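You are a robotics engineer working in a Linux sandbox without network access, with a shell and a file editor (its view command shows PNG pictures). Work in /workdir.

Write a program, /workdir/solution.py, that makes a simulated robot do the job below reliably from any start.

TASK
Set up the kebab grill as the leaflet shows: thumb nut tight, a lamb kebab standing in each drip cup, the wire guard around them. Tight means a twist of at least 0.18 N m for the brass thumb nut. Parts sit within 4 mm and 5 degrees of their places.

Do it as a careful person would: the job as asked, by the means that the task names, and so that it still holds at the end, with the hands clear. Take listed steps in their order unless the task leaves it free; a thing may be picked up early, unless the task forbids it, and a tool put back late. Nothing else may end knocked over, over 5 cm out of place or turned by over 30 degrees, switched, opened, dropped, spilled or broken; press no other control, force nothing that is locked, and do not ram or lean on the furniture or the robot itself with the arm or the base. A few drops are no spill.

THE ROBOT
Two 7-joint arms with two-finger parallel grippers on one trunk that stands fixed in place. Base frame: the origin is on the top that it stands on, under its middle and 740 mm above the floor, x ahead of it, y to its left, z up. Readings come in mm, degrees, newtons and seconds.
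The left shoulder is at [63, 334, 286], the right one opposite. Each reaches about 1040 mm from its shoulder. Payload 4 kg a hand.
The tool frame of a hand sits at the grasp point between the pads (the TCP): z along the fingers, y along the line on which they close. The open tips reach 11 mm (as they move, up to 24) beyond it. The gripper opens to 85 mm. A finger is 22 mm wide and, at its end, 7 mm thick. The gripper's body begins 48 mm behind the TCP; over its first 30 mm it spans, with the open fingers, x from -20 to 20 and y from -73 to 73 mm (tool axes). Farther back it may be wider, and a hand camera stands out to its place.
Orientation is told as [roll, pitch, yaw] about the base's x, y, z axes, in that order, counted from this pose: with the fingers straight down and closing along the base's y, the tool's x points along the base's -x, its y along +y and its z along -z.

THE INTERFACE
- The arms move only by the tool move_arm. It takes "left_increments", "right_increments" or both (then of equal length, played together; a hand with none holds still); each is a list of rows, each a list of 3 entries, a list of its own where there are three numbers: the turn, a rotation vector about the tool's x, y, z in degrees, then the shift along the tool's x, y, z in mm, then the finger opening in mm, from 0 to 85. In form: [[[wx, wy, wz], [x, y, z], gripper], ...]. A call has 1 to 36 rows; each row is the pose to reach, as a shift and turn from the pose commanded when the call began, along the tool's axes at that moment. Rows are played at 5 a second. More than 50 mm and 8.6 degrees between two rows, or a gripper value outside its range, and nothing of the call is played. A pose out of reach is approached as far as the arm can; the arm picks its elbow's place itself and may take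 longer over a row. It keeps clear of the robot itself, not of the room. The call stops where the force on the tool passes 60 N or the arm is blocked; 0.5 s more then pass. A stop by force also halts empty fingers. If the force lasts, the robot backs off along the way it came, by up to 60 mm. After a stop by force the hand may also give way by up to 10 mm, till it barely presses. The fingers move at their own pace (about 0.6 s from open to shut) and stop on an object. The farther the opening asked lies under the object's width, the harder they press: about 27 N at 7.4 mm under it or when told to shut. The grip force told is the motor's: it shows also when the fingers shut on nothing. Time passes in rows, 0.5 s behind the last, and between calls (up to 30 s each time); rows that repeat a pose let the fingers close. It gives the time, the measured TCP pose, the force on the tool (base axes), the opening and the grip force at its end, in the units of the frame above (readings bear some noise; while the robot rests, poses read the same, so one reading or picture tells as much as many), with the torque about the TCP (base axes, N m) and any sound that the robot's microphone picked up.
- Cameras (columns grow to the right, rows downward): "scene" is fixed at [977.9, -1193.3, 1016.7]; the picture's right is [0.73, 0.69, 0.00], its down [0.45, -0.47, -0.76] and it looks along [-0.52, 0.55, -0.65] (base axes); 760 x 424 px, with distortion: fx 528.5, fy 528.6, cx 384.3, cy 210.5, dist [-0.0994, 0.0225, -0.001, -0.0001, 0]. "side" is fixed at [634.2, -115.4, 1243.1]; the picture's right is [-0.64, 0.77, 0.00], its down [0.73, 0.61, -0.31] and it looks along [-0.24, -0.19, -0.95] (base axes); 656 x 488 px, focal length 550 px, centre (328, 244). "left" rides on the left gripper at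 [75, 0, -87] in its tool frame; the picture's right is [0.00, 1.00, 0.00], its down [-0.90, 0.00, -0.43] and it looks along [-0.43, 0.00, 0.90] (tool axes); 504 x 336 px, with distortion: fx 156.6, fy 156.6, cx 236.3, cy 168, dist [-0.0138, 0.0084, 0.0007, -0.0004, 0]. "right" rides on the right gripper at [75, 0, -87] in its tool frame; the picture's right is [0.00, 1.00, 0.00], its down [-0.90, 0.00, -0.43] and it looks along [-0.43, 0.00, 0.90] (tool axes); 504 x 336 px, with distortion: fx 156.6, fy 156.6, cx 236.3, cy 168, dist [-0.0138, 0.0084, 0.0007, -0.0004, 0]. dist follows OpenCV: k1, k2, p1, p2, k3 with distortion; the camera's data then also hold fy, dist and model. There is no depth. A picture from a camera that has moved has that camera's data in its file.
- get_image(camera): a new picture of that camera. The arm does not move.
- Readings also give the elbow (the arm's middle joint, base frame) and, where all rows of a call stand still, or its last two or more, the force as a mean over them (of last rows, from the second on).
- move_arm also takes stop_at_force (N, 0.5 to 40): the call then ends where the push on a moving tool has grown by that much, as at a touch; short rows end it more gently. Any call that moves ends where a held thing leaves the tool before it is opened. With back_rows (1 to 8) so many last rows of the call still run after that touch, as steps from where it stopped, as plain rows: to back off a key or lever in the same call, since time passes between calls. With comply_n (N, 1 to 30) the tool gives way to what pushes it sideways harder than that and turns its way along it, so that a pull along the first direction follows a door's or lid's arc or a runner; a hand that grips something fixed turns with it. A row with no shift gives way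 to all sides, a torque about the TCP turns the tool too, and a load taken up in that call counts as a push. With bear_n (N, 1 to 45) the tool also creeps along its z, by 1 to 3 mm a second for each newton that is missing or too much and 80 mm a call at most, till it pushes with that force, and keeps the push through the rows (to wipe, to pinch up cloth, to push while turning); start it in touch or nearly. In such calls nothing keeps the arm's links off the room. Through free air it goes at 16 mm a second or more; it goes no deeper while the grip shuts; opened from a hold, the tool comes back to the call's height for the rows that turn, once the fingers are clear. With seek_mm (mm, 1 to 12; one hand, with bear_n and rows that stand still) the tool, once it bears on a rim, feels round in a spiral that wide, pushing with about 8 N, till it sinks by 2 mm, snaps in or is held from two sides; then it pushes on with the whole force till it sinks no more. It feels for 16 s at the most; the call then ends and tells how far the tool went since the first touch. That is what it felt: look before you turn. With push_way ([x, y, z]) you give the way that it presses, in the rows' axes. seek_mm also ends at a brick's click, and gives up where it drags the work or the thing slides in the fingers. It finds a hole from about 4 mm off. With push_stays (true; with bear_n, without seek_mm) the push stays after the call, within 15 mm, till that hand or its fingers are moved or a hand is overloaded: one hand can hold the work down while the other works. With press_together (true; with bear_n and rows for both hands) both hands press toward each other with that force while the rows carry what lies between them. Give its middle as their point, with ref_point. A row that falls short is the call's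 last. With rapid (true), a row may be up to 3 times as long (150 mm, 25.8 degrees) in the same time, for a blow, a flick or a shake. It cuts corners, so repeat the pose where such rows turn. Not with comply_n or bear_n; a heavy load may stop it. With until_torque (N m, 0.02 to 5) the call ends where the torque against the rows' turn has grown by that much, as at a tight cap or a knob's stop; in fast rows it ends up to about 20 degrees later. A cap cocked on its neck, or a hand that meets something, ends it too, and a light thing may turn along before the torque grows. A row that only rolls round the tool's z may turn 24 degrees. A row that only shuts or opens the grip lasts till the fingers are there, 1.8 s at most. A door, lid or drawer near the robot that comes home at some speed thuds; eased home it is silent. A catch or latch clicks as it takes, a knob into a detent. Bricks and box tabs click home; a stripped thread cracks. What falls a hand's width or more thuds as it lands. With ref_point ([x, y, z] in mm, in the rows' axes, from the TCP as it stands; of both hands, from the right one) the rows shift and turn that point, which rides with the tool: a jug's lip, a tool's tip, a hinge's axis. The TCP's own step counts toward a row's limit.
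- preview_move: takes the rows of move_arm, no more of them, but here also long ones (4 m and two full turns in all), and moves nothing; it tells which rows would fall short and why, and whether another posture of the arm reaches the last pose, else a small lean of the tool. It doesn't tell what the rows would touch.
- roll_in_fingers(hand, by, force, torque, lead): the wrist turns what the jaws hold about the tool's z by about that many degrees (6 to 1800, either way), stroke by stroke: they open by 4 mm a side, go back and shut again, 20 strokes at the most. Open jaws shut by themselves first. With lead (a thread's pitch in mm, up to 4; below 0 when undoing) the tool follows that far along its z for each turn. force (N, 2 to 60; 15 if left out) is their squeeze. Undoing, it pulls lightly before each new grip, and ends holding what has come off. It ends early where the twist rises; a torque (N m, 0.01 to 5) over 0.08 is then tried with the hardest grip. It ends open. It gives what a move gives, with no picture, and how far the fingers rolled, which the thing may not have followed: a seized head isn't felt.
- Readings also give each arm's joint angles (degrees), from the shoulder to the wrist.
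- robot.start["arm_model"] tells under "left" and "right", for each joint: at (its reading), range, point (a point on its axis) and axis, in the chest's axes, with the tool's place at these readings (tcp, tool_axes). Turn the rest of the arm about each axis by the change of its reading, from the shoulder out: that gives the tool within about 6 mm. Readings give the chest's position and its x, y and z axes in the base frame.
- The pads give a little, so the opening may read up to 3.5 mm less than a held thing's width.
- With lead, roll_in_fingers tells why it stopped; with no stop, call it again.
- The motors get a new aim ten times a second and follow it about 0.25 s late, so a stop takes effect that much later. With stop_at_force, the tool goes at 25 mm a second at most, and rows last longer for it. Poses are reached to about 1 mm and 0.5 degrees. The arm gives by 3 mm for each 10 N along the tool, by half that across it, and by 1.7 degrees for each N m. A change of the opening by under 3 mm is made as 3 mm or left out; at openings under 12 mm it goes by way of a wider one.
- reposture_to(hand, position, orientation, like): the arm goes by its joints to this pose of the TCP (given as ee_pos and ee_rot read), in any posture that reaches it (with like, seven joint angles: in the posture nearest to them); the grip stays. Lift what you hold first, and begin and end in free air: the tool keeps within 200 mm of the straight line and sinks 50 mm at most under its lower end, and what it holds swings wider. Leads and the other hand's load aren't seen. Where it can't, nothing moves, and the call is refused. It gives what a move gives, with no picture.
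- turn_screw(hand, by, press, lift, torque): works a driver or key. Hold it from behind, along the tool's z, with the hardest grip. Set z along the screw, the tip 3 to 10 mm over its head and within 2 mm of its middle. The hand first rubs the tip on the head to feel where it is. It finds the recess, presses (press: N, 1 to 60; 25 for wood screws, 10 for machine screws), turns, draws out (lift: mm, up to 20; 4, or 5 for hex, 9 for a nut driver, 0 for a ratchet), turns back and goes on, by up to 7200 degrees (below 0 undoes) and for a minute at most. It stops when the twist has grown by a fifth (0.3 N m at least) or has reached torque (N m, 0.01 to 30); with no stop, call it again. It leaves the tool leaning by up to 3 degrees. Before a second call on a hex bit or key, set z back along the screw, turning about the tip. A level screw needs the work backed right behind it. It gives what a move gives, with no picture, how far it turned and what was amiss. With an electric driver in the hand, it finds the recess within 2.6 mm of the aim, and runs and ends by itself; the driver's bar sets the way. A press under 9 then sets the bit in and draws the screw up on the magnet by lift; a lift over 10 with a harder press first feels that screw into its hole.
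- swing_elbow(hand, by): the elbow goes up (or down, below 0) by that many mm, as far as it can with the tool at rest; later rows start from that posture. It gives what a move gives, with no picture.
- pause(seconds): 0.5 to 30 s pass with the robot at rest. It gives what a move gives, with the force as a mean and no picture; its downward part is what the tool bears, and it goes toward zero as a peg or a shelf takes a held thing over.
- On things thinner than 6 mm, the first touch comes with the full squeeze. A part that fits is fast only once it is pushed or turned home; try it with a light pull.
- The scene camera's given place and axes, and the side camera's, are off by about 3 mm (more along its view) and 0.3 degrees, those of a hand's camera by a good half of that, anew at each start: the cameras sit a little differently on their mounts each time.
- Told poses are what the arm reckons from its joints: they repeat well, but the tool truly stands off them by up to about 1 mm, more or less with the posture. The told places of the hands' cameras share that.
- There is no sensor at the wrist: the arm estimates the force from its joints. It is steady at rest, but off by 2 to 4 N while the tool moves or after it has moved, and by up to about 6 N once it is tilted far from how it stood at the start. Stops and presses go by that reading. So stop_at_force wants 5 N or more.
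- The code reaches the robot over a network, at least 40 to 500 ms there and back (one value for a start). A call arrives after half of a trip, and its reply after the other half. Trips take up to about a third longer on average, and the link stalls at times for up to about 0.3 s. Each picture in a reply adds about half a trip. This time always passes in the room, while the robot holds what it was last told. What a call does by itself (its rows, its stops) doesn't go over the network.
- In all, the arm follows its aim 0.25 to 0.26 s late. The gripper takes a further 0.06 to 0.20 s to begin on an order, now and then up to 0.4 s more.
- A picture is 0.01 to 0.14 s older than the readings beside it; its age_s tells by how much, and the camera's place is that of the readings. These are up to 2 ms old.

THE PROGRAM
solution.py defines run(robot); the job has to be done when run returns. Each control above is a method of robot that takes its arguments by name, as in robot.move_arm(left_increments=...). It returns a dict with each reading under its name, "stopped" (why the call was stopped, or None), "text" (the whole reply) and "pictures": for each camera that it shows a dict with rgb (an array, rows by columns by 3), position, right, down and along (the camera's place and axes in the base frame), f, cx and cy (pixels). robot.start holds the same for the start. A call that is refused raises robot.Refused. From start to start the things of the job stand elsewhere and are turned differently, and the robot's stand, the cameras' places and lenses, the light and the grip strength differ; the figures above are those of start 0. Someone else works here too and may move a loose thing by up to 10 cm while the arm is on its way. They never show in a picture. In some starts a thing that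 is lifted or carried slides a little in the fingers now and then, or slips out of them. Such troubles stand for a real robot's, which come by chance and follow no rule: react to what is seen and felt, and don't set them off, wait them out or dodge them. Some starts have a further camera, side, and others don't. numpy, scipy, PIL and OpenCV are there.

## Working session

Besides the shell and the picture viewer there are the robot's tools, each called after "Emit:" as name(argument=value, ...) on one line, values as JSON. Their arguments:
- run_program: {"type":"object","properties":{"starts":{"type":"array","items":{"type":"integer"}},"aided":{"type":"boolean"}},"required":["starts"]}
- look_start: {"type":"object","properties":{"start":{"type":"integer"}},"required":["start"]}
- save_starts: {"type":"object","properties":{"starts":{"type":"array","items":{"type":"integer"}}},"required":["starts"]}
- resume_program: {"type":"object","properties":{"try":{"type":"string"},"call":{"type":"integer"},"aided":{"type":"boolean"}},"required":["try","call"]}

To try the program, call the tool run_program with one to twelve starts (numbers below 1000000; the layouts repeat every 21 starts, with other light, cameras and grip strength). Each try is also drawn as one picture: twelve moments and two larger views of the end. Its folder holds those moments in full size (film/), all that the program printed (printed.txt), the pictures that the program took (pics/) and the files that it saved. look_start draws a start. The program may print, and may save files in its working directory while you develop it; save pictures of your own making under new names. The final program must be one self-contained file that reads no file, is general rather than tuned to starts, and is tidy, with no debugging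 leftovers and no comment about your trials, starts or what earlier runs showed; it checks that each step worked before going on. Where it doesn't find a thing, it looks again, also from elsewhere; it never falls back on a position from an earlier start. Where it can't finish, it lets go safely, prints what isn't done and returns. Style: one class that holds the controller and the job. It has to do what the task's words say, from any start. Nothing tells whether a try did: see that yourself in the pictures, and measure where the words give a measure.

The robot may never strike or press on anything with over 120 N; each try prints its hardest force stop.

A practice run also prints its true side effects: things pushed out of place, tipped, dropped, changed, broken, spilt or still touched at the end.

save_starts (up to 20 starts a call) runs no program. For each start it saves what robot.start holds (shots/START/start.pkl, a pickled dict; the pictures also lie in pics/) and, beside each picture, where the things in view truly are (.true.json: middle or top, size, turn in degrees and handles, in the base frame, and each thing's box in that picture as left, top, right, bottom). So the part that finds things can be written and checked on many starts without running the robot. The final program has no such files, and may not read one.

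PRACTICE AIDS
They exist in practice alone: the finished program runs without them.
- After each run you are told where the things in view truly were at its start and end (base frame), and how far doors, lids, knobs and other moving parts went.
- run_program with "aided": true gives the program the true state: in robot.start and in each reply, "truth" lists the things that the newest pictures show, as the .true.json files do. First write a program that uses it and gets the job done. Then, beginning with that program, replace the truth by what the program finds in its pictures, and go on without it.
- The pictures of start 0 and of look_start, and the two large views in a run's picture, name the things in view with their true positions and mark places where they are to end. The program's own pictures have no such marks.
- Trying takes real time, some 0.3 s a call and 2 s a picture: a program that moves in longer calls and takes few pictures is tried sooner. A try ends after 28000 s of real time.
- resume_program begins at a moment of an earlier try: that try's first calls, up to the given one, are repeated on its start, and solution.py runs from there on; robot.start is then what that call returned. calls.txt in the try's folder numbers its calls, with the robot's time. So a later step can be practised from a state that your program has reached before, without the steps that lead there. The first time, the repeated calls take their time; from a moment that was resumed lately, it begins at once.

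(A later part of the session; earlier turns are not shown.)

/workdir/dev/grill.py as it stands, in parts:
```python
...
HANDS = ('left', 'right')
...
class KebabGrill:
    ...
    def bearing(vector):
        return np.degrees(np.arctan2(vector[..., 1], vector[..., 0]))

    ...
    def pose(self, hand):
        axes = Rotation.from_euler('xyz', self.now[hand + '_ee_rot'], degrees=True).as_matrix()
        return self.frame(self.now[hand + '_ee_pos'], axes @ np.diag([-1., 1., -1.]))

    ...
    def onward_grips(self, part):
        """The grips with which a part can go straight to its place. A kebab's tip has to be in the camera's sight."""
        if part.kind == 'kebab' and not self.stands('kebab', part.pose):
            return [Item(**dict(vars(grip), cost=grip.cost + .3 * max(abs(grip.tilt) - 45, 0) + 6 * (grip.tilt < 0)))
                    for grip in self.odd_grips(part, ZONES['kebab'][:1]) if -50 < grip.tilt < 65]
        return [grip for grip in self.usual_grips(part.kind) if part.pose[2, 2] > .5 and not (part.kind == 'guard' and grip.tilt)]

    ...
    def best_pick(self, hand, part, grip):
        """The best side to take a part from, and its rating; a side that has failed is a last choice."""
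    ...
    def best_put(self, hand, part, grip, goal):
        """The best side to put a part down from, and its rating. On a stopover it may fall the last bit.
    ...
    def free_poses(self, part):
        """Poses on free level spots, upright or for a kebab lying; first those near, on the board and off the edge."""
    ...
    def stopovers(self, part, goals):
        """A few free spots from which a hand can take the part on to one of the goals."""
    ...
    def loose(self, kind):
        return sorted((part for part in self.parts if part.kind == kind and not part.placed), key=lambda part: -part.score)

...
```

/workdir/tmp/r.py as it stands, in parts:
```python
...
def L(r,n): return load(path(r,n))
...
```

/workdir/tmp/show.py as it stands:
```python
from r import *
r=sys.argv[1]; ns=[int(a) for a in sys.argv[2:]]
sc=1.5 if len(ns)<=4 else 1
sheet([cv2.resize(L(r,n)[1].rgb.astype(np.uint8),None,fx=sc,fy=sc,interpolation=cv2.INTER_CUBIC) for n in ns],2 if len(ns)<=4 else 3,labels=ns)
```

```bash
cd /workdir && awk -F'[][|]' '$2>1590' runs/040_start60/log.txt | grep -vE 'no way|track|lean [0-9.]+ score' | cut -c1-200 | head -70; cd tmp; python show.py 040_start60 96 98 99 100
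```

```text
[1595|272] lower height -0.0 op 13.3 F [0.5, -0.4, 0.6] stop stopped in row 7 (right hand 
[1595|273] hold 162 foot moved [-0.5 -0.2  0.2] turned [ 0.  -0.2 -0. ] 9 score 34 
[1605|274] seated 164 kebab[ 312.8 -241.8   58. ]/0 [0. 0. 0.] [67.] 
[1605|293] !! choose raised RuntimeError('no hand gets a grip on a kebab')
[1656|295] seated 170 kebab[ 227.4 -306.2   58. ]/4 [0. 0. 0.] [19.] 
[1662|296] seated 172 kebab[ 183.8 -207.5   58. ]/3 [0. 0. 0.] [65.] 
[1662|298] anyhow 172 3 kebab[ 227.7 -121.    13. ]/89 mid [ 317.7 -123.5   13.8] 0.62
[1692|301] anyhow 175 3 kebab[ 227.8 -121.4   12.8]/90 mid [ 317.7 -123.4   12.6] 0.60
[1692|301] -- search [ 316.9 -125.1   16.7] 175 fallen ['kebab[ 227.8 -121.4   12.8]/90'] missing []
[1692|318] !! choose raised RuntimeError('no hand gets a grip on a kebab')
[1732|320] seated 181 kebab[ 227.1 -306.1   58. ]/4 [0. 0. 0.] [29.] 
[1739|321] seated 183 kebab[ 183.2 -207.2   58. ]/3 [0. 0. 0.] [64.] 
[1739|324] anyhow 183 3 kebab[ 228.2 -120.9   11.5]/88 mid [ 318.1 -122.9   14.4] 0.62
[1767|327] anyhow 186 3 kebab[ 227.9 -120.9   13.5]/90 mid [ 317.8 -123.3   12.9] 0.60
[1767|327] -- search [ 317.7 -123.4   12.6] 186 fallen ['kebab[ 227.9 -120.9   13.5]/90'] missing []
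[1787|328] -- search [ 243.5 -238.7    0. ] 190 fallen ['kebab[ 227.9 -120.9   13.5]/90'] missing []
[1787|347] == choose kebab[ 227.9 -120.9   13.5]/90 RELAY kebab[ 216.5 -460.    23.5]/90 right score 8.8 lean 27>15 ODD w12
[1808|347] examine [191] kebab[ 228.4 -121.4   13.5]/90 moved [ 0.5 -0.5  0. ] [68.]
[1811|347] examine [191, 192] kebab[ 229.2 -119.9   13.5]/90 moved [0.8 1.5 0. ] [66. 32.]
[1823|348] hold 193 foot moved [0. 0. 0.] turned [0. 0. 0.] -3 score 4 !! WEAK
[1823|348] take ok op 13.3 F [2.0, -1.5, -2.2] stop 
[1839|349] -- set_down 193 kebab[ 218.1 -459.4   28.3]/90
[1857|351] seated 199 kebab[ 233.4 -171.9   58. ]/2 [0. 0. 0.] [29.] 
[1876|353] seated 203 kebab[ 313.4 -242.7   58. ]/0 [0. 0. 0.] [-5.] !! NOT SEATED
[1876|353] -- gone kebab[ 313.4 -242.7   58. ]/0 [2. 4.]
[1879|353] seated 204 cup[ 315.1 -243.    48. ]/0 [ 2.4 -0.3  0. ] [35.] 
[1879|356] anyhow 204 4 kebab[ 216.8 -462.4   19.7]/89 mid [ 306.8 -462.8   20.6] 0.67
[1879|357] anyhow 204 3 kebab[ 408.7 -266.1    7. ]/83 mid [ 395.2 -354.3   18.7] 0.65
[1879|359] anyhow 204 4 kebab[ 216.8 -462.5   19.2]/89 mid [ 306.8 -462.8   20.2] 0.67
[1879|360] anyhow 204 2 kebab[ 171.9 -709.2  179.3]/151 mid [ 130.5 -723.4  100.6] 0.06
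[1906|363] anyhow 207 3 kebab[ 216.7 -463.    21.9]/91 mid [ 306.7 -463.    21. ] 0.71
[1929|366] anyhow 210 3 kebab[ 409.  -265.9    8.5]/84 mid [ 395.6 -354.4   17.7] 0.59
[1929|366] -- search [ 308.1 -459.5   27.7] 210 fallen ['kebab[ 216.7 -463.    21.9]/91', 'kebab[ 409.  -265.9    8.5]/84'] missing []
[1929|373] == choose kebab[ 216.7 -463.    21.9]/91 RELAY kebab[ 320.1 -446.4   26. ]/90 right score 1.4 lean 16>18 ODD w27
[1944|374] examine [211] kebab[ 217.3 -463.2   21.9]/91 moved [ 0.6 -0.2  0. ] [76.]
[1946|374] examine [211, 212] kebab[ 217.3 -462.7   21.9]/91 moved [-0.   0.4  0. ] [76. 62.]
[1957|374] hold 213 foot moved [0. 0. 0.] turned [0. 0. 0.] 58 score 1 !! WEAK
[1957|374] take ok op 24.4 F [0.7, -0.1, -1.9] stop 
[1970|374] -- set_down 213 kebab[ 319.5 -446.6   25. ]/91
[1992|376] seated 219 kebab[ 184.2 -207.3   58. ]/3 [0. 0. 0.] [28.] 
[1995|376] seated 220 cup[ 314.2 -244.2   48. ]/0 [ 1.8 -1.3  0. ] [33.] 
[1997|376] seated 221 cup[ 289.7 -190.    48. ]/0 [ 0.5 -1.6  0. ] [87.] 
[1997|378] anyhow 221 3 kebab[ 105.1 -775.4  173.7]/147 mid [  86.  -820.9   98.4] 0.11
[1997|380] anyhow 221 4 kebab[ 295.1 -243.9  113.2]/121 mid [ 283.7 -320.4   67.1] 0.21
[1997|381] anyhow 221 4 kebab[ 318.1 -445.1   20.1]/90 mid [ 254.7 -508.9   20.5] 0.60
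[1997|383] anyhow 221 4 kebab[ 289.6 -231.8   95.8]/117 mid [ 286.  -311.9   54.9] 0.24
[2023|385] anyhow 224 3 kebab[ 319.  -444.7   21.2]/91 mid [ 255.4 -508.4   19.3] 0.57
[2023|385] -- search [ 256.2 -510.6   23.9] 224 fallen ['kebab[ 409.  -265.9    8.5]/84', 'kebab[ 319.  -444.7   21.2]/91'] missing []
[2023|386] == choose kebab[ 409.  -265.9    8.5]/84 seat 0 right score 7.4 lean 47>38 ODD w12
[2029|386] examine [225] kebab[ 408.9 -265.4    8.5]/84 moved [-0.1  0.5  0. ] [76.]
[2033|387] examine [225, 226] kebab[ 408.8 -265.4    8.5]/84 moved [-0.1  0.   0. ] [75. 14.]
[2042|388] hold 227 foot moved [0. 0. 0.] turned [0. 0. 0.] 10 score 7 !! WEAK
[2042|388] take ok op 13.3 F [1.2, -2.1, -0.4] stop 
[2050|389] hold 228 foot moved [0. 0. 0.] turned [0. 0. 0.] 6 score 5 !! WEAK
[2062|390] lower height -8.2 op 13.3 F [-3.1, -0.8, -1.5] stop  
[2062|391] hold 229 foot moved [0. 0. 0.] turned [0. 0. 0.] 3 score 6 !! WEAK
[2066|392] hold 230 foot moved [0. 0. 0.] turned [0. 0. 0.] 6 score 5 !! WEAK
[2079|393] lower height -7.7 op 13.3 F [-2.7, -2.2, -1.3] stop  
[2079|394] hold 231 foot moved [0. 0. 0.] turned [0. 0. 0.] 4 score 5 !! WEAK
[2097|396] seated 235 kebab[ 312.1 -242.3   50.3]/0 [-3.3 -0.  -7.7] [8.] !! NOT SEATED
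[2097|396] !! bring raised RuntimeError('the kebab does not sit as it should')
[2112|398] seated 240 cup[ 316.1 -242.3   48. ]/0 [ 2.8 -2.1  0. ] [33.] 
[2112|400] anyhow 240 4 kebab[ 321.7 -259.2   80.6]/95 mid [ 254.5 -199.9   72.1] 0.36
[2132|402] anyhow 243 3 kebab[ 323.8 -257.9   88.8]/99 mid [ 255.  -201.7   74.3] 0.35
[2132|402] -- search [ 311.5 -242.5  140.3] 243 fallen ['kebab[ 319.  -444.7   21.2]/91', 'kebab[ 323.8 -257.9   88.8]/99'] missing []
[2132|403] == choose kebab[ 319.  -444.7   21.2]/91 seat 0 right score 4.0 lean 54>38 ODD w12
[2144|403] examine [244] kebab[ 317.8 -445.3   21.2]/91 moved [-1.2 -0.6  0. ] [63.]
[2153|403] examine [244, 245] kebab[ 317.7 -445.3   21.2]/91 moved [-0.   0.1  0. ] [63. 15.]
[2165|404] hold 246 foot moved [0. 0. 0.] turned [0. 0. 0.] 4 score 7 !! WEAK
[2165|404] take ok op 13.3 F [-0.9, -3.6, -1.3] stop 
```

View /workdir/tmp/a.png

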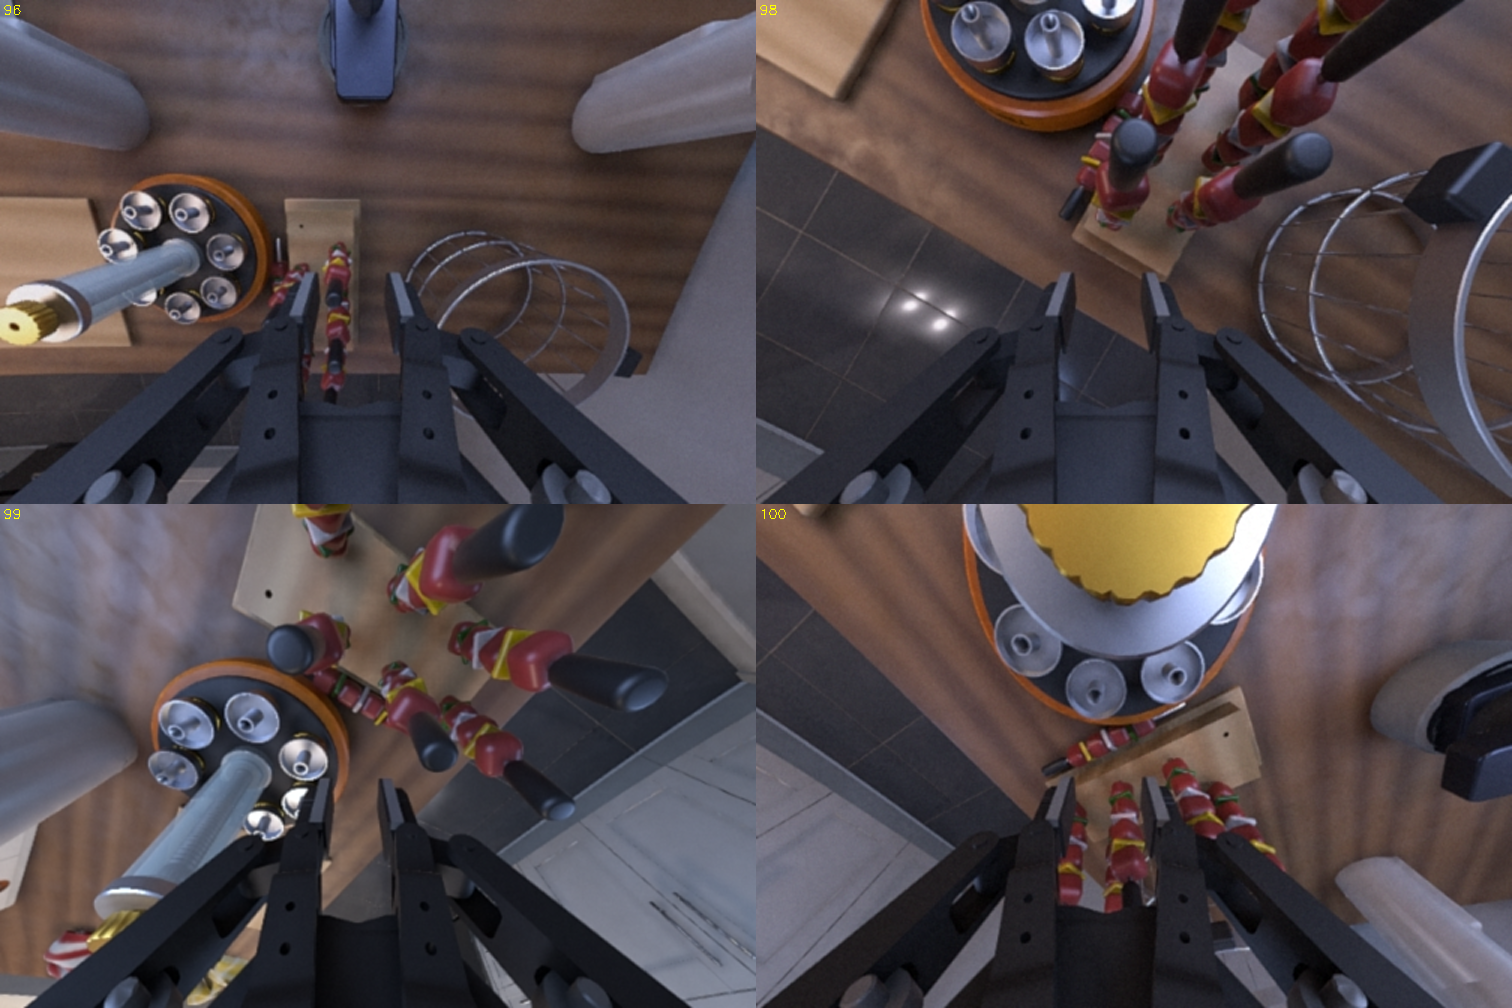

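```bash
cd /workdir && for s in 24 29 43 44 46 48 49 51 54 55; do echo "=== $s"; grep -E '!!|-- |RELAY|ODD|END' runs/040_start$s/log.txt | grep -v 'no way' | cut -c1-190 | head -32; done
```

```text
=== 24
[254|17] !! take raised RuntimeError('the tube slipped out')
[257|17] -- unload 32 tube[ 203.9 -246.    20.1]/0
[279|19] -- search [ 203.9 -246.2   85.1] 36 fallen [] missing []
[1035|43] !! follow raised RuntimeError('the left hand was stopped on its way (let go)')
[1038|43] -- unload 85 kebab[182.7 372.4  45.1]/1
[1068|51] -- search [184.4 373.8 135. ] 92 fallen ['kebab[182.9 446.4  12. ]/90'] missing []
[1068|51] == choose kebab[182.9 446.4  12. ]/90 seat 0 left score -5.4 lean 45>45 ODD w12
[1092|53] hold 95 foot moved [0. 0. 0.] turned [0. 0. 0.] 3 score 2 !! WEAK
[1104|54] hold 96 foot moved [0. 0. 0.] turned [0. 0. 0.] 4 score 4 !! WEAK
[1119|56] hold 97 foot moved [0. 0. 0.] turned [0. 0. 0.] 6 score 5 !! WEAK
[1420|87] -- search [195.5 149.7   0. ] 138 fallen [] missing []
[1450|88] !! take raised RuntimeError('the guard slipped out')
[1453|88] -- unload 140 guard[175.6 592.6  10.4]/0
[1492|91] -- search [175.5 592.9  84.4] 148 fallen [] missing []
[1555|94] END ring:0 tube:0 cap:0 nut:0 cup:0 kebab:0 guard:0
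=== 29
[22|2] track 2 [ 295.2 -318.2    0. ] 0.3 went 53.7 !! MOVED
[292|18] lower height 21.5 op 48.0 F [0.3, -0.5, 0.9] stop stopped in row 8 (right hand !! HIGH
[831|29] lower height 6.2 op 12.0 F [-0.8, -0.8, 1.6] stop stopped in row 8 (right han !! HIGH
[993|36] !! follow raised RuntimeError('the right hand was stopped on its way (let go)')
[996|36] -- unload 73 kebab[ 229.7 -158.8   10. ]/1
[1041|44] -- search [ 229.8 -160.   100. ] 81 fallen ['kebab[ 236.5 -180.3   10.8]/90'] missing []
[1041|56] == choose kebab[ 236.5 -180.3   10.8]/90 RELAY kebab[ 440.  -120.    13.5]/90 left score -0.4 lean 10>0 ODD w27
[1080|57] hold 84 foot moved [0. 0. 0.] turned [0. 0. 0.] 26 score 1 !! WEAK
[1095|57] -- set_down 84 kebab[ 440.7 -118.6   11.8]/90
[1146|64] -- search [441.  -28.6  12.4] 93 fallen ['kebab[ 443.4 -116.2   11.4]/90'] missing []
[1146|65] == choose kebab[ 443.4 -116.2   11.4]/90 seat 4 left score 8.3 lean 30>60 ODD w12
[1197|70] hold 98 foot moved [0. 0. 0.] turned [0. 0. 0.] 21 score 4 !! WEAK
[1629|108] -- search [ 294.2 -318.     0. ] 150 fallen [] missing []
[1654|110] !! follow raised RuntimeError('the right hand was stopped on its way (let go)')
[1658|110] -- unload 153 guard[280.6 110.3  10.5]/0
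[1677|111] -- search [280.7 110.6  84.5] 157 fallen [] missing []
[1740|113] END ring:0 tube:0 cap:0 nut:0 cup:0 kebab:0 guard:0
=== 43
[239|19] !! follow raised RuntimeError('the right hand was stopped on its way (let go)')
[242|19] -- unload 40 nut[ 429.7 -483.    20.1]/0
[281|28] -- search [ 429.8 -482.9   28.1] 52 fallen ['nut[ 428.6 -482.4   10.1]/5'] missing []
[850|48] !! take raised RuntimeError('the kebab slipped out')
[853|48] -- unload 85 kebab[ 257.3 -134.2   45. ]/0
[893|56] -- search [ 257.5 -134.5  135. ] 94 fallen ['kebab[ 261.9 -108.7   67.4]/110'] missing []
[893|67] == choose kebab[ 261.9 -108.7   67.4]/110 RELAY kebab[376.4 -33.6  13.5]/90 left score -2.6 lean 30>15 ODD w27
[930|67] hold 97 foot moved [0. 0. 0.] turned [0. 0. 0.] 53 score 1 !! WEAK
[948|68] -- set_down 97 kebab[377.1 -32.   13.9]/90
[973|74] -- search [441.   31.3  13.7] 104 fallen ['kebab[378.6 -32.   11.4]/90'] missing []
[973|76] == choose kebab[378.6 -32.   11.4]/90 seat 4 left score 8.1 lean 45>45 ODD w12
[996|77] hold 107 foot moved [0. 0. 0.] turned [0. 0. 0.] 9 score 4 !! WEAK
[1009|79] hold 108 foot moved [0. 0. 0.] turned [0. 0. 0.] 11 score 5 !! WEAK
[1024|81] hold 109 foot moved [0. 0. 0.] turned [0. 0. 0.] 13 score 5 !! WEAK
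[1327|121] -- search [ 296.7 -299.     0. ] 161 fallen [] missing []
[1389|125] END ring:0 tube:0 cap:0 nut:0 cup:0 kebab:0 guard:0
=== 44
[176|22] == choose tube[ 245.5 -904.4   22.5]/89 RELAY tube[ 140. -770.   -0.]/0 right score 11.8 lean 7>82 ODD w46
[208|22] -- set_down 32 tube[ 138.5 -770.3    0.8]/0
[303|25] !! follow raised RuntimeError('the right hand was stopped on its way (stopped in row 4 (right hand): the held thing left the tool; the commanded pose is now the measured one)')
[306|25] -- unload 42 nut[ 283.4 -649.9   20. ]/0
[333|33] -- search [ 283.4 -649.8   28. ] 49 fallen ['nut[ 259.  -704.3    9.5]/0'] missing []
[798|48] lower height 5.1 op 12.0 F [-1.1, 0.4, 0.5] stop stopped in row 8 (right hand !! HIGH
[1066|72] !! follow raised RuntimeError('the left hand was stopped on its way (let go)')
[1069|72] -- unload 105 kebab[351.2 -76.6  45.1]/2
[1100|80] -- search [348.6 -77.  135. ] 114 fallen ['kebab[353.8 -47.5  46.9]/92'] missing []
[1100|93] == choose kebab[353.8 -47.5  46.9]/92 RELAY kebab[ 390.  -660.    23.5]/90 right score -9.6 lean 28>30 ODD w27
[1141|93] hold 117 foot moved [0. 0. 0.] turned [0. 0. 0.] -12 score 1 !! WEAK
[1156|94] -- set_down 117 kebab[ 389.3 -660.9   21.5]/91
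[1186|101] -- search [ 389.4 -570.9   20.2] 124 fallen ['kebab[ 390.5 -662.7   21.6]/91'] missing []
[1186|102] == choose kebab[ 390.5 -662.7   21.6]/91 seat 2 left score 13.0 lean 46>45 ODD w12
[1438|131] -- search [ 245.4 -292.2    0. ] 158 fallen [] missing []
[1508|136] END ring:0 tube:0 cap:0 nut:0 cup:0 kebab:0 guard:0
=== 46
[844|35] !! follow raised RuntimeError('the right hand was stopped on its way (let go)')
[847|35] -- unload 72 kebab[ 317.5 -217.9   58. ]/0
[877|40] -- search [ 317.4 -218.6  148. ] 79 fallen ['kebab[ 308.9 -212.3   78.9]/90'] missing []
[877|41] == choose kebab[ 308.9 -212.3   78.9]/90 seat 4 right score 2.5 lean 59>45 ODD w12
[1284|81] -- search [ 343.8 -290.6    0. ] 136 fallen [] missing []
[1308|83] !! follow raised RuntimeError('the right hand was stopped on its way (let go)')
[1312|83] -- unload 139 guard[382.1  14.8  46. ]/1
[1352|88] -- search [383.1  14.5 120. ] 151 fallen [] missing []
[1413|92] END ring:0 tube:0 cap:0 nut:0 cup:0 kebab:0 guard:0
=== 48
[178|21] == choose tube[   1.8 -634.6   24.2]/91 RELAY tube[ 106.5 -620.     0. ]/0 right score 11.6 lean 20>75 ODD w46
[214|21] -- set_down 32 tube[ 106.6 -620.6    0.3]/0
[308|24] !! follow raised RuntimeError('the right hand was stopped on its way (let go)')
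[311|24] -- unload 42 nut[ 383.2 -499.7   20. ]/0
[349|32] -- search [ 383.2 -499.7   28. ] 52 fallen ['nut[ 383.7 -500.6    9.9]/5'] missing []
[1039|56] !! follow raised RuntimeError('the left hand was stopped on its way (let go)')
[1042|56] -- unload 93 kebab[ 232.3 -109.5   45. ]/1
[1090|65] -- search [ 233.8 -109.   135. ] 102 fallen ['kebab[238.2 -98.8  64. ]/109'] missing []
[1090|76] == choose kebab[238.2 -98.8  64. ]/109 RELAY kebab[ 356.5 -660.    32.5]/90 right score -1.9 lean 33>33 ODD w27
[1131|77] hold 105 foot moved [0. 0. 0.] turned [0. 0. 0.] 44 score 1 !! WEAK
[1143|77] -- set_down 105 kebab[ 356.5 -660.4   29.9]/90
[1183|86] -- search [ 356.4 -570.4   29.7] 113 fallen ['kebab[ 330.7 -661.4   22.7]/91'] missing []
[1183|87] == choose kebab[ 330.7 -661.4   22.7]/91 seat 3 left score 9.8 lean 38>53 ODD w12
[1550|124] -- search [ 245.5 -301.     0. ] 159 fallen [] missing []
[1572|127] !! follow raised RuntimeError('the right hand was stopped on its way (let go)')
[1575|127] -- unload 162 guard[284.1  89.6  10.9]/1
[1602|131] -- search [284.7  89.4  84.9] 172 fallen [] missing []
[1655|133] END ring:0 tube:0 cap:0 nut:0 cup:0 kebab:0 guard:0
=== 49
[165|18] == choose tube[ 244.6 -898.8   22.2]/89 RELAY tube[ 340. -670.   10.]/0 right score 12.7 lean 6>82 ODD w46
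[200|19] -- set_down 32 tube[ 337.9 -670.4   10.7]/0
[1098|60] !! follow raised RuntimeError('the right hand was stopped on its way (let go)')
[1102|60] -- unload 102 kebab[ 375.9 -175.6   10. ]/1
[1140|67] -- search [ 374.2 -175.5  100. ] 111 fallen ['kebab[ 370.6 -173.8   12.4]/90'] missing []
[1140|67] == choose kebab[ 370.6 -173.8   12.4]/90 seat 6 left score 3.4 lean 30>60 ODD w12
[1359|90] -- search [ 297.8 -297.7    0. ] 144 fallen [] missing []
[1423|95] END ring:0 tube:0 cap:0 nut:0 cup:0 kebab:0 guard:0
=== 51
[245|21] !! follow raised RuntimeError('the right hand was stopped on its way (let go)')
[248|21] -- unload 40 nut[ 211.2 -584.3   25.2]/40
[257|22] -- gone cup[ 294.6 -553.5    9. ]/2 [-3. -0.  2.  6.]
[302|40] -- search [ 206.1 -585.1   31.3] 51 fallen ['cup[ 316.7 -540.    11.3]/6', 'nut[ 287.1 -567.4   10.7]/4'] missing []
[600|44] lower height 6.0 op 12.0 F [-0.8, -0.4, -1.0] stop stopped in row 8 (right ha !! HIGH
[682|46] lower height 5.1 op 13.5 F [-2.1, -0.2, -0.6] stop stopped in row 10 (right h !! HIGH
[771|50] lower height 6.6 op 12.3 F [-0.5, 0.2, 1.7] stop stopped in row 8 (right hand !! HIGH
[894|54] !! take raised RuntimeError('the kebab slipped out')
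[897|54] -- unload 84 kebab[ 208.9 -134.6   45. ]/0
[930|61] -- search [ 208.7 -134.6  135. ] 93 fallen ['kebab[ 216.9 -163.5   13.6]/91'] missing []
[930|69] == choose kebab[ 216.9 -163.5   13.6]/91 RELAY kebab[ 200.  -780.    17.7]/90 right score 8.0 lean 46>46 ODD w12
[964|71] hold 96 foot moved [0. 0. 0.] turned [0. 0. 0.] 4 score 2 !! WEAK
[979|71] -- set_down 96 kebab[ 201.1 -780.6   17. ]/90
[1024|86] -- search [ 291.1 -780.3   17.3] 109 fallen [] missing ['kebab']
[1367|137] -- search [ 274.8 -608.1    0. ] 164 fallen ['kebab[ 200.6 -782.1   12.5]/90'] missing []
[1367|137] == choose kebab[ 200.6 -782.1   12.5]/90 seat 0 right score 2.9 lean 45>45 ODD w12
[1400|140] hold 168 foot moved [ 30.    0.5 -48.9] turned [-0.3 21.3  0.2] 20 score 14 !! WEAK
[1403|142] hold 169 foot moved [ 1.  -0.7 -2.6] turned [ 0.1  1.  -0.2] 13 score 11 !! WEAK
[1417|144] hold 170 foot moved [-0.6 -2.7  0.1] turned [ 0.3 -0.1 -0.7] -2 score 12 !! WEAK
[1430|145] lean 2.1 score 1.2 !! WEAK
[1440|145] lean 2.9 score 0.7 !! WEAK
[1440|145] seated 174 kebab[ 309.7 -312.8   50.3]/1 [-1.8 -1.3 -7.7] [-16.] !! NOT SEATED
[1440|145] !! bring raised RuntimeError('the kebab does not sit as it should')
[1484|151] -- search [ 311.4 -312.2  140.2] 181 fallen ['kebab[ 447.6 -452.6    1.3]/70'] missing []
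[1484|160] == choose kebab[ 447.6 -452.6    1.3]/70 RELAY kebab[ 390.  -670.    23.5]/90 right score 1.3 lean 5>18 ODD w27
[1511|160] hold 184 foot moved [0. 0. 0.] turned [0. 0. 0.] 10 score 1 !! WEAK
[1522|160] -- set_down 184 kebab[ 389.9 -670.7   25.1]/90
[1566|169] -- search [ 389.7 -580.7   25. ] 193 fallen ['kebab[ 387.5 -672.2   24.2]/91'] missing []
[1566|169] == choose kebab[ 387.5 -672.2   24.2]/91 seat 0 left score 10.5 lean 46>45 ODD w12
[1635|176] -- search [ 243.1 -308.6    0. ] 204 fallen [] missing []
[1700|181] END ring:0 tube:0 cap:0 nut:0 cup:0 kebab:0 guard:0
=== 54
[133|21] == choose tube[241.6  -9.   22.7]/89 RELAY tube[140. 130.   0.]/0 right score 9.2 lean 13>83 ODD w46
[166|21] -- set_down 28 tube[136.6 131.6   1.3]/1
[277|25] !! take raised RuntimeError('the fingers did not get hold of the nut')
[309|31] -- search [151.7 241.3   8. ] 45 fallen ['nut[130.8 304.1  18.1]/171'] missing []
[309|37] == choose nut[130.8 304.1  18.1]/171 RELAY nut[148.  180.   15.2]/90 right score -5.0 lean 60>38 ODD w29
[347|37] -- set_down 47 nut[149.4 181.9  15.2]/90
[427|49] -- search [141.4 182.   15.2] 63 fallen ['nut[151.  182.5  18. ]/98'] missing []
[427|59] == choose nut[151.  182.5  18. ]/98 RELAY nut[143.3  79.4   5.1]/25 right score 9.4 lean 23>50 ODD w29
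[477|59] -- set_down 65 nut[145.   81.    4.9]/25
[518|66] -- search [141.7  81.7  12.1] 72 fallen ['nut[141.   81.7  17.1]/178'] missing []
[518|72] == choose nut[141.   81.7  17.1]/178 RELAY nut[390.  522.   17.9]/90 right score 3.4 lean 39>53 ODD w29
[561|72] -- set_down 74 nut[394.9 522.3  17. ]/90
[681|86] -- search [394.9 530.3  17. ] 90 fallen ['nut[392.2 523.1  15.4]/89'] missing []
[681|94] == choose nut[392.2 523.1  15.4]/89 RELAY nut[394.3 526.4   6.9]/45 left score 7.4 lean 8>45 ODD w29
[715|94] -- set_down 92 nut[396.2 527.3   6.6]/45
[749|102] -- search [391.8 530.9  12.3] 99 fallen ['nut[395.7 527.8  -0. ]/2'] missing []
[780|103] lower height 3.1 op 27.6 F [0.1, -0.6, 1.1] stop stopped in row 9 (left hand) !! HIGH
[1203|112] lower height 5.8 op 12.0 F [-0.8, 1.4, 1.7] stop stopped in row 9 (left hand) !! HIGH
[1434|134] !! follow raised RuntimeError('the left hand was stopped on its way (let go)')
[1436|134] -- unload 154 kebab[304.4 752.   45. ]/1
[1464|144] -- search [303.7 751.6 135. ] 161 fallen ['kebab[326.3 769.5  34.2]/71'] missing []
[1464|152] == choose kebab[326.3 769.5  34.2]/71 RELAY kebab[290.  420.   32.5]/90 left score -6.3 lean 11>36 ODD w27
[1497|152] hold 164 foot moved [0. 0. 0.] turned [0. 0. 0.] 0 score 1 !! WEAK
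[1511|153] -- set_down 164 kebab[289.4 420.7  30.6]/90
[1554|165] -- search [289.  330.7  30.4] 173 fallen ['kebab[284.3 422.9  23. ]/91'] missing []
[1554|169] == choose kebab[284.3 422.9  23. ]/91 seat 3 left score 7.4 lean 53>38 ODD w12
[1579|171] hold 176 foot moved [0. 0. 0.] turned [0. 0. 0.] 18 score 6 !! WEAK
[1594|173] hold 177 foot moved [0. 0. 0.] turned [0. 0. 0.] 14 score 8 !! WEAK
[1605|175] hold 178 foot moved [0. 0. 0.] turned [0. 0. 0.] 16 score 7 !! WEAK
[1791|198] -- search [245.4 599.4   0. ] 211 fallen [] missing []
[1818|200] !! follow raised RuntimeError('the left hand was stopped on its way (let go)')
[1821|200] -- unload 214 guard[286.1 976.5  12.1]/1
=== 55
[186|18] lower height 7.2 op 45.2 F [0.2, -0.6, -1.9] stop stopped in row 8 (right han !! HIGH
[226|18] !! take raised RuntimeError('the cap slipped out')
[228|18] -- unload 36 cap[ 278.9 -549.    20. ]/0
[266|29] -- search [ 278.9 -549.    27. ] 43 fallen ['cap[ 275.2 -545.2   11.7]/3'] missing []
[984|66] !! follow raised RuntimeError('the right hand was stopped on its way (let go)')
[986|66] -- unload 102 kebab[ 392.7 -172.5   10.1]/3
[1013|71] -- search [ 389.3 -176.3  100. ] 109 fallen ['kebab[ 421.4 -174.8   15.6]/91'] missing []
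[1013|71] == choose kebab[ 421.4 -174.8   15.6]/91 seat 2 left score 7.7 lean 31>60 ODD w12
[1252|100] -- search [ 344.5 -301.4    0. ] 148 fallen [] missing []
[1273|102] !! follow raised RuntimeError('the right hand was stopped on its way (let go)')
[1275|102] -- unload 151 guard[382.   88.4  12.3]/1
[1295|104] track 156 [ 344.9 -298.8    0. ] 1.6 went 6.9 !! MOVED
[1315|106] -- search [383.6  88.8  86.3] 161 fallen [] missing []
[1315|108] !! choose raised RuntimeError('no hand gets a grip on a guard')
[1348|113] -- search [372.8  86.7  74.9] 171 fallen [] missing []
[1384|118] -- search [ 345.7 -300.7    0. ] 181 fallen [] missing []
[1384|120] !! choose raised RuntimeError('no hand gets a grip on a guard')
[1409|122] track 186 [ 345.3 -298.6    0. ] 1.8 went 7.6 !! MOVED
[1428|124] -- search [372.6  87.3  74.7] 191 fallen [] missing []
[1428|127] !! choose raised RuntimeError('no hand gets a grip on a guard')
[1462|131] -- search [372.4  87.   74.6] 201 fallen [] missing []
[1494|135] -- search [ 345.2 -301.     0. ] 209 fallen [] missing []
[1494|137] !! choose raised RuntimeError('no hand gets a grip on a guard')
[1517|139] track 214 [ 344.6 -297.7    0. ] 1.5 went 8.3 !! MOVED
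[1535|141] -- search [372.7  87.2  74.8] 219 fallen [] missing []
[1535|144] !! choose raised RuntimeError('no hand gets a grip on a guard')
[1569|148] -- search [372.5  86.8  75. ] 229 fallen [] missing []
[1600|152] -- search [ 345.7 -300.9    0. ] 237 fallen [] missing []
[1600|155] !! choose raised RuntimeError('no hand gets a grip on a guard')
[1625|157] track 242 [ 344.8 -298.8    0. ] 1.4 went 6.6 !! MOVED
[1644|160] -- search [372.8  86.9  75. ] 247 fallen [] missing []
[1644|163] !! choose raised RuntimeError('no hand gets a grip on a guard')
```

```bash
cd /workdir/tmp && python show.py 040_start60 192 193 227 228 229 246
```

```text
(no output)
```

View /workdir/tmp/a.png

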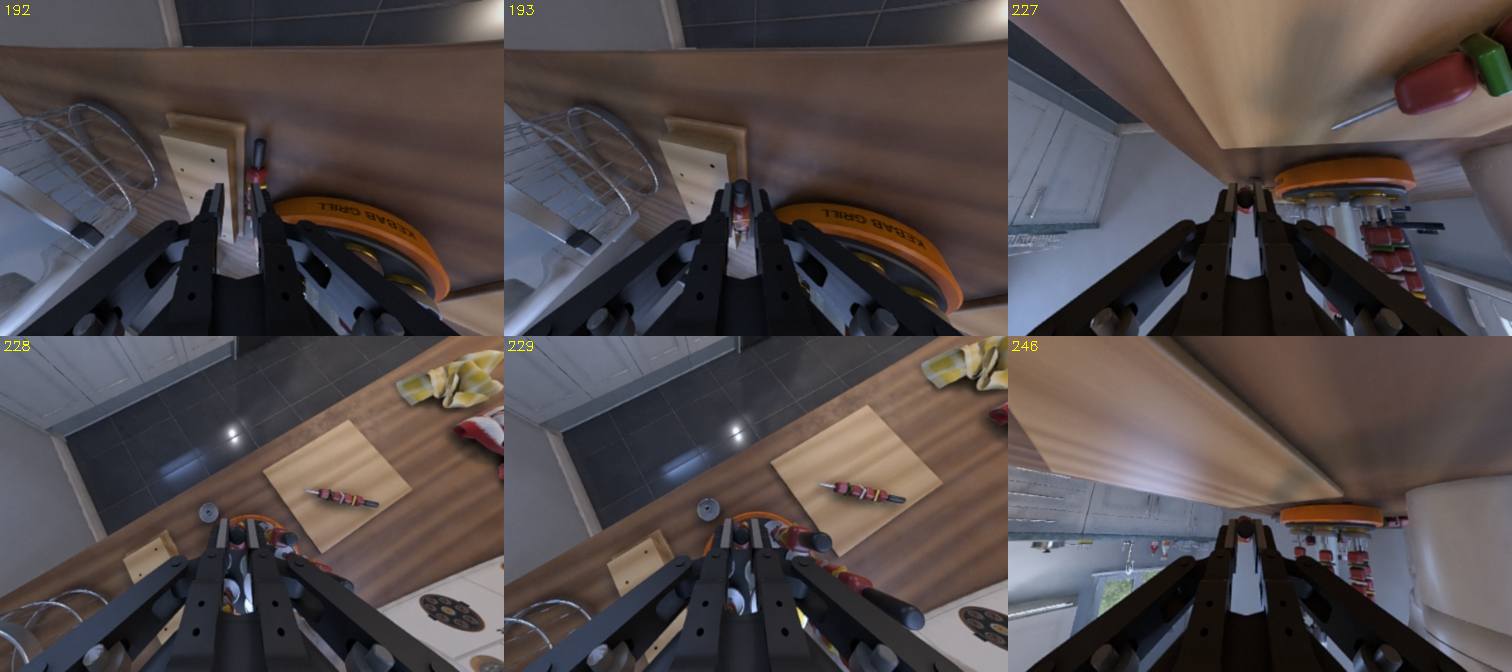

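```bash
cd /workdir && for k in cup ring tube cap; do echo $k; grep -h "seated [0-9]* $k" runs/0{39,40}*/log.txt | sed 's/.*\[\(-\?[0-9]*\)\.\].*/\1/' | sort -n | head -40 | tr '\n' ' '; echo; done; cd tmp; cat > t12.py <<'E'
from r import *
A,v=L('040_start55',171)
A2,v=L('040_start55',172); A=A2
g=A.loose('guard')[0]; print(g.pose[:3,3],A.bearing(g.pose[:3,0]),A.grill,A.front,A.rack[:3,3],A.area)
goals=A.goals('guard')
for grip in A.onward_grips(g):
    for h in HANDS:
        print(h,grip.local[:3,3],round(A.best_pick(h,g,grip)[0],1),round(A.best_put(h,g,grip,goals[0])[0],1))
fp=A.free_poses(g); print(len(fp)); print(fp[:,:3,3][:40])
st=A.stopovers(g,goals); print([(s.spot,s.cost) for s in st])
E
python t12.py
```

```text
cup
-6 1 2 2 4 9 11 16 25 33 33 35 35 35 37 39 41 42 54 78 82 83 84 84 84 84 84 85 85 85 85 86 86 86 86 86 86 86 86 87 
ring
54 55 55 56 56 57 57 57 57 57 57 58 58 58 58 58 58 58 58 59 59 59 59 59 
tube
41 42 42 42 42 43 43 43 44 44 44 44 44 45 45 45 45 45 45 45 45 45 45 46 
cap
40 41 45 47 49 50 50 51 51 52 52 52 53 53 54 55 56 57 58 58 58 60 61 61 
[372.1  87.    0.7] 0.9991226971090583 [ 345.7 -300.7    0. ] 0.6520688235255896 [ 394.4 -104.7   -0. ] (np.float64(190.0), np.float64(-860.0), np.float64(260.0))
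left [ 42.3 -87.8 156.4] 15.0 -100.1
right [ 42.3 -87.8 156.4] -42.1 -2.2
left [ 42.3 -87.8 156.4] 15.0 -100.1
right [ 42.3 -87.8 156.4] 14.7 -2.2
left [ 76.2  60.8 156.4] 14.9 -63.4
right [ 76.2  60.8 156.4] 14.9 -1.4
left [ 76.2  60.8 156.4] 14.9 -63.4
right [ 76.2  60.8 156.4] 14.5 -57.9
left [ -0.   97.5 156.4] 15.0 -84.8
right [ -0.   97.5 156.4] 9.0 -12.8
left [  0.   97.5 156.4] 15.0 -84.8
right [  0.   97.5 156.4] 15.0 -12.8
left [-76.2  60.8 156.4] 15.0 -120.1
right [-76.2  60.8 156.4] -23.8 -52.0
left [-76.2  60.8 156.4] 15.0 -120.1
right [-76.2  60.8 156.4] -20.8 -1.6
left [-42.3 -87.8 156.4] 14.9 -131.5
right [-42.3 -87.8 156.4] 14.6 -2.4
left [-42.3 -87.8 156.4] 14.9 -131.5
right [-42.3 -87.8 156.4] 14.9 -2.4
18
[[380.  80.   0.]
 [330.  80.   0.]
 [280.  80.   0.]
 [230.  80.   0.]
 [430.  80.   0.]
 [380. 130.   0.]
 [330. 130.   0.]
 [280. 130.   0.]
 [230. 130.   0.]
 [430. 130.   0.]
 [380. 180.   0.]
 [330. 180.   0.]
 [280. 180.   0.]
 [230. 180.   0.]
 [430. 180.   0.]
 [480.  80.   0.]
 [480. 130.   0.]
 [480. 180.   0.]]
[]
```

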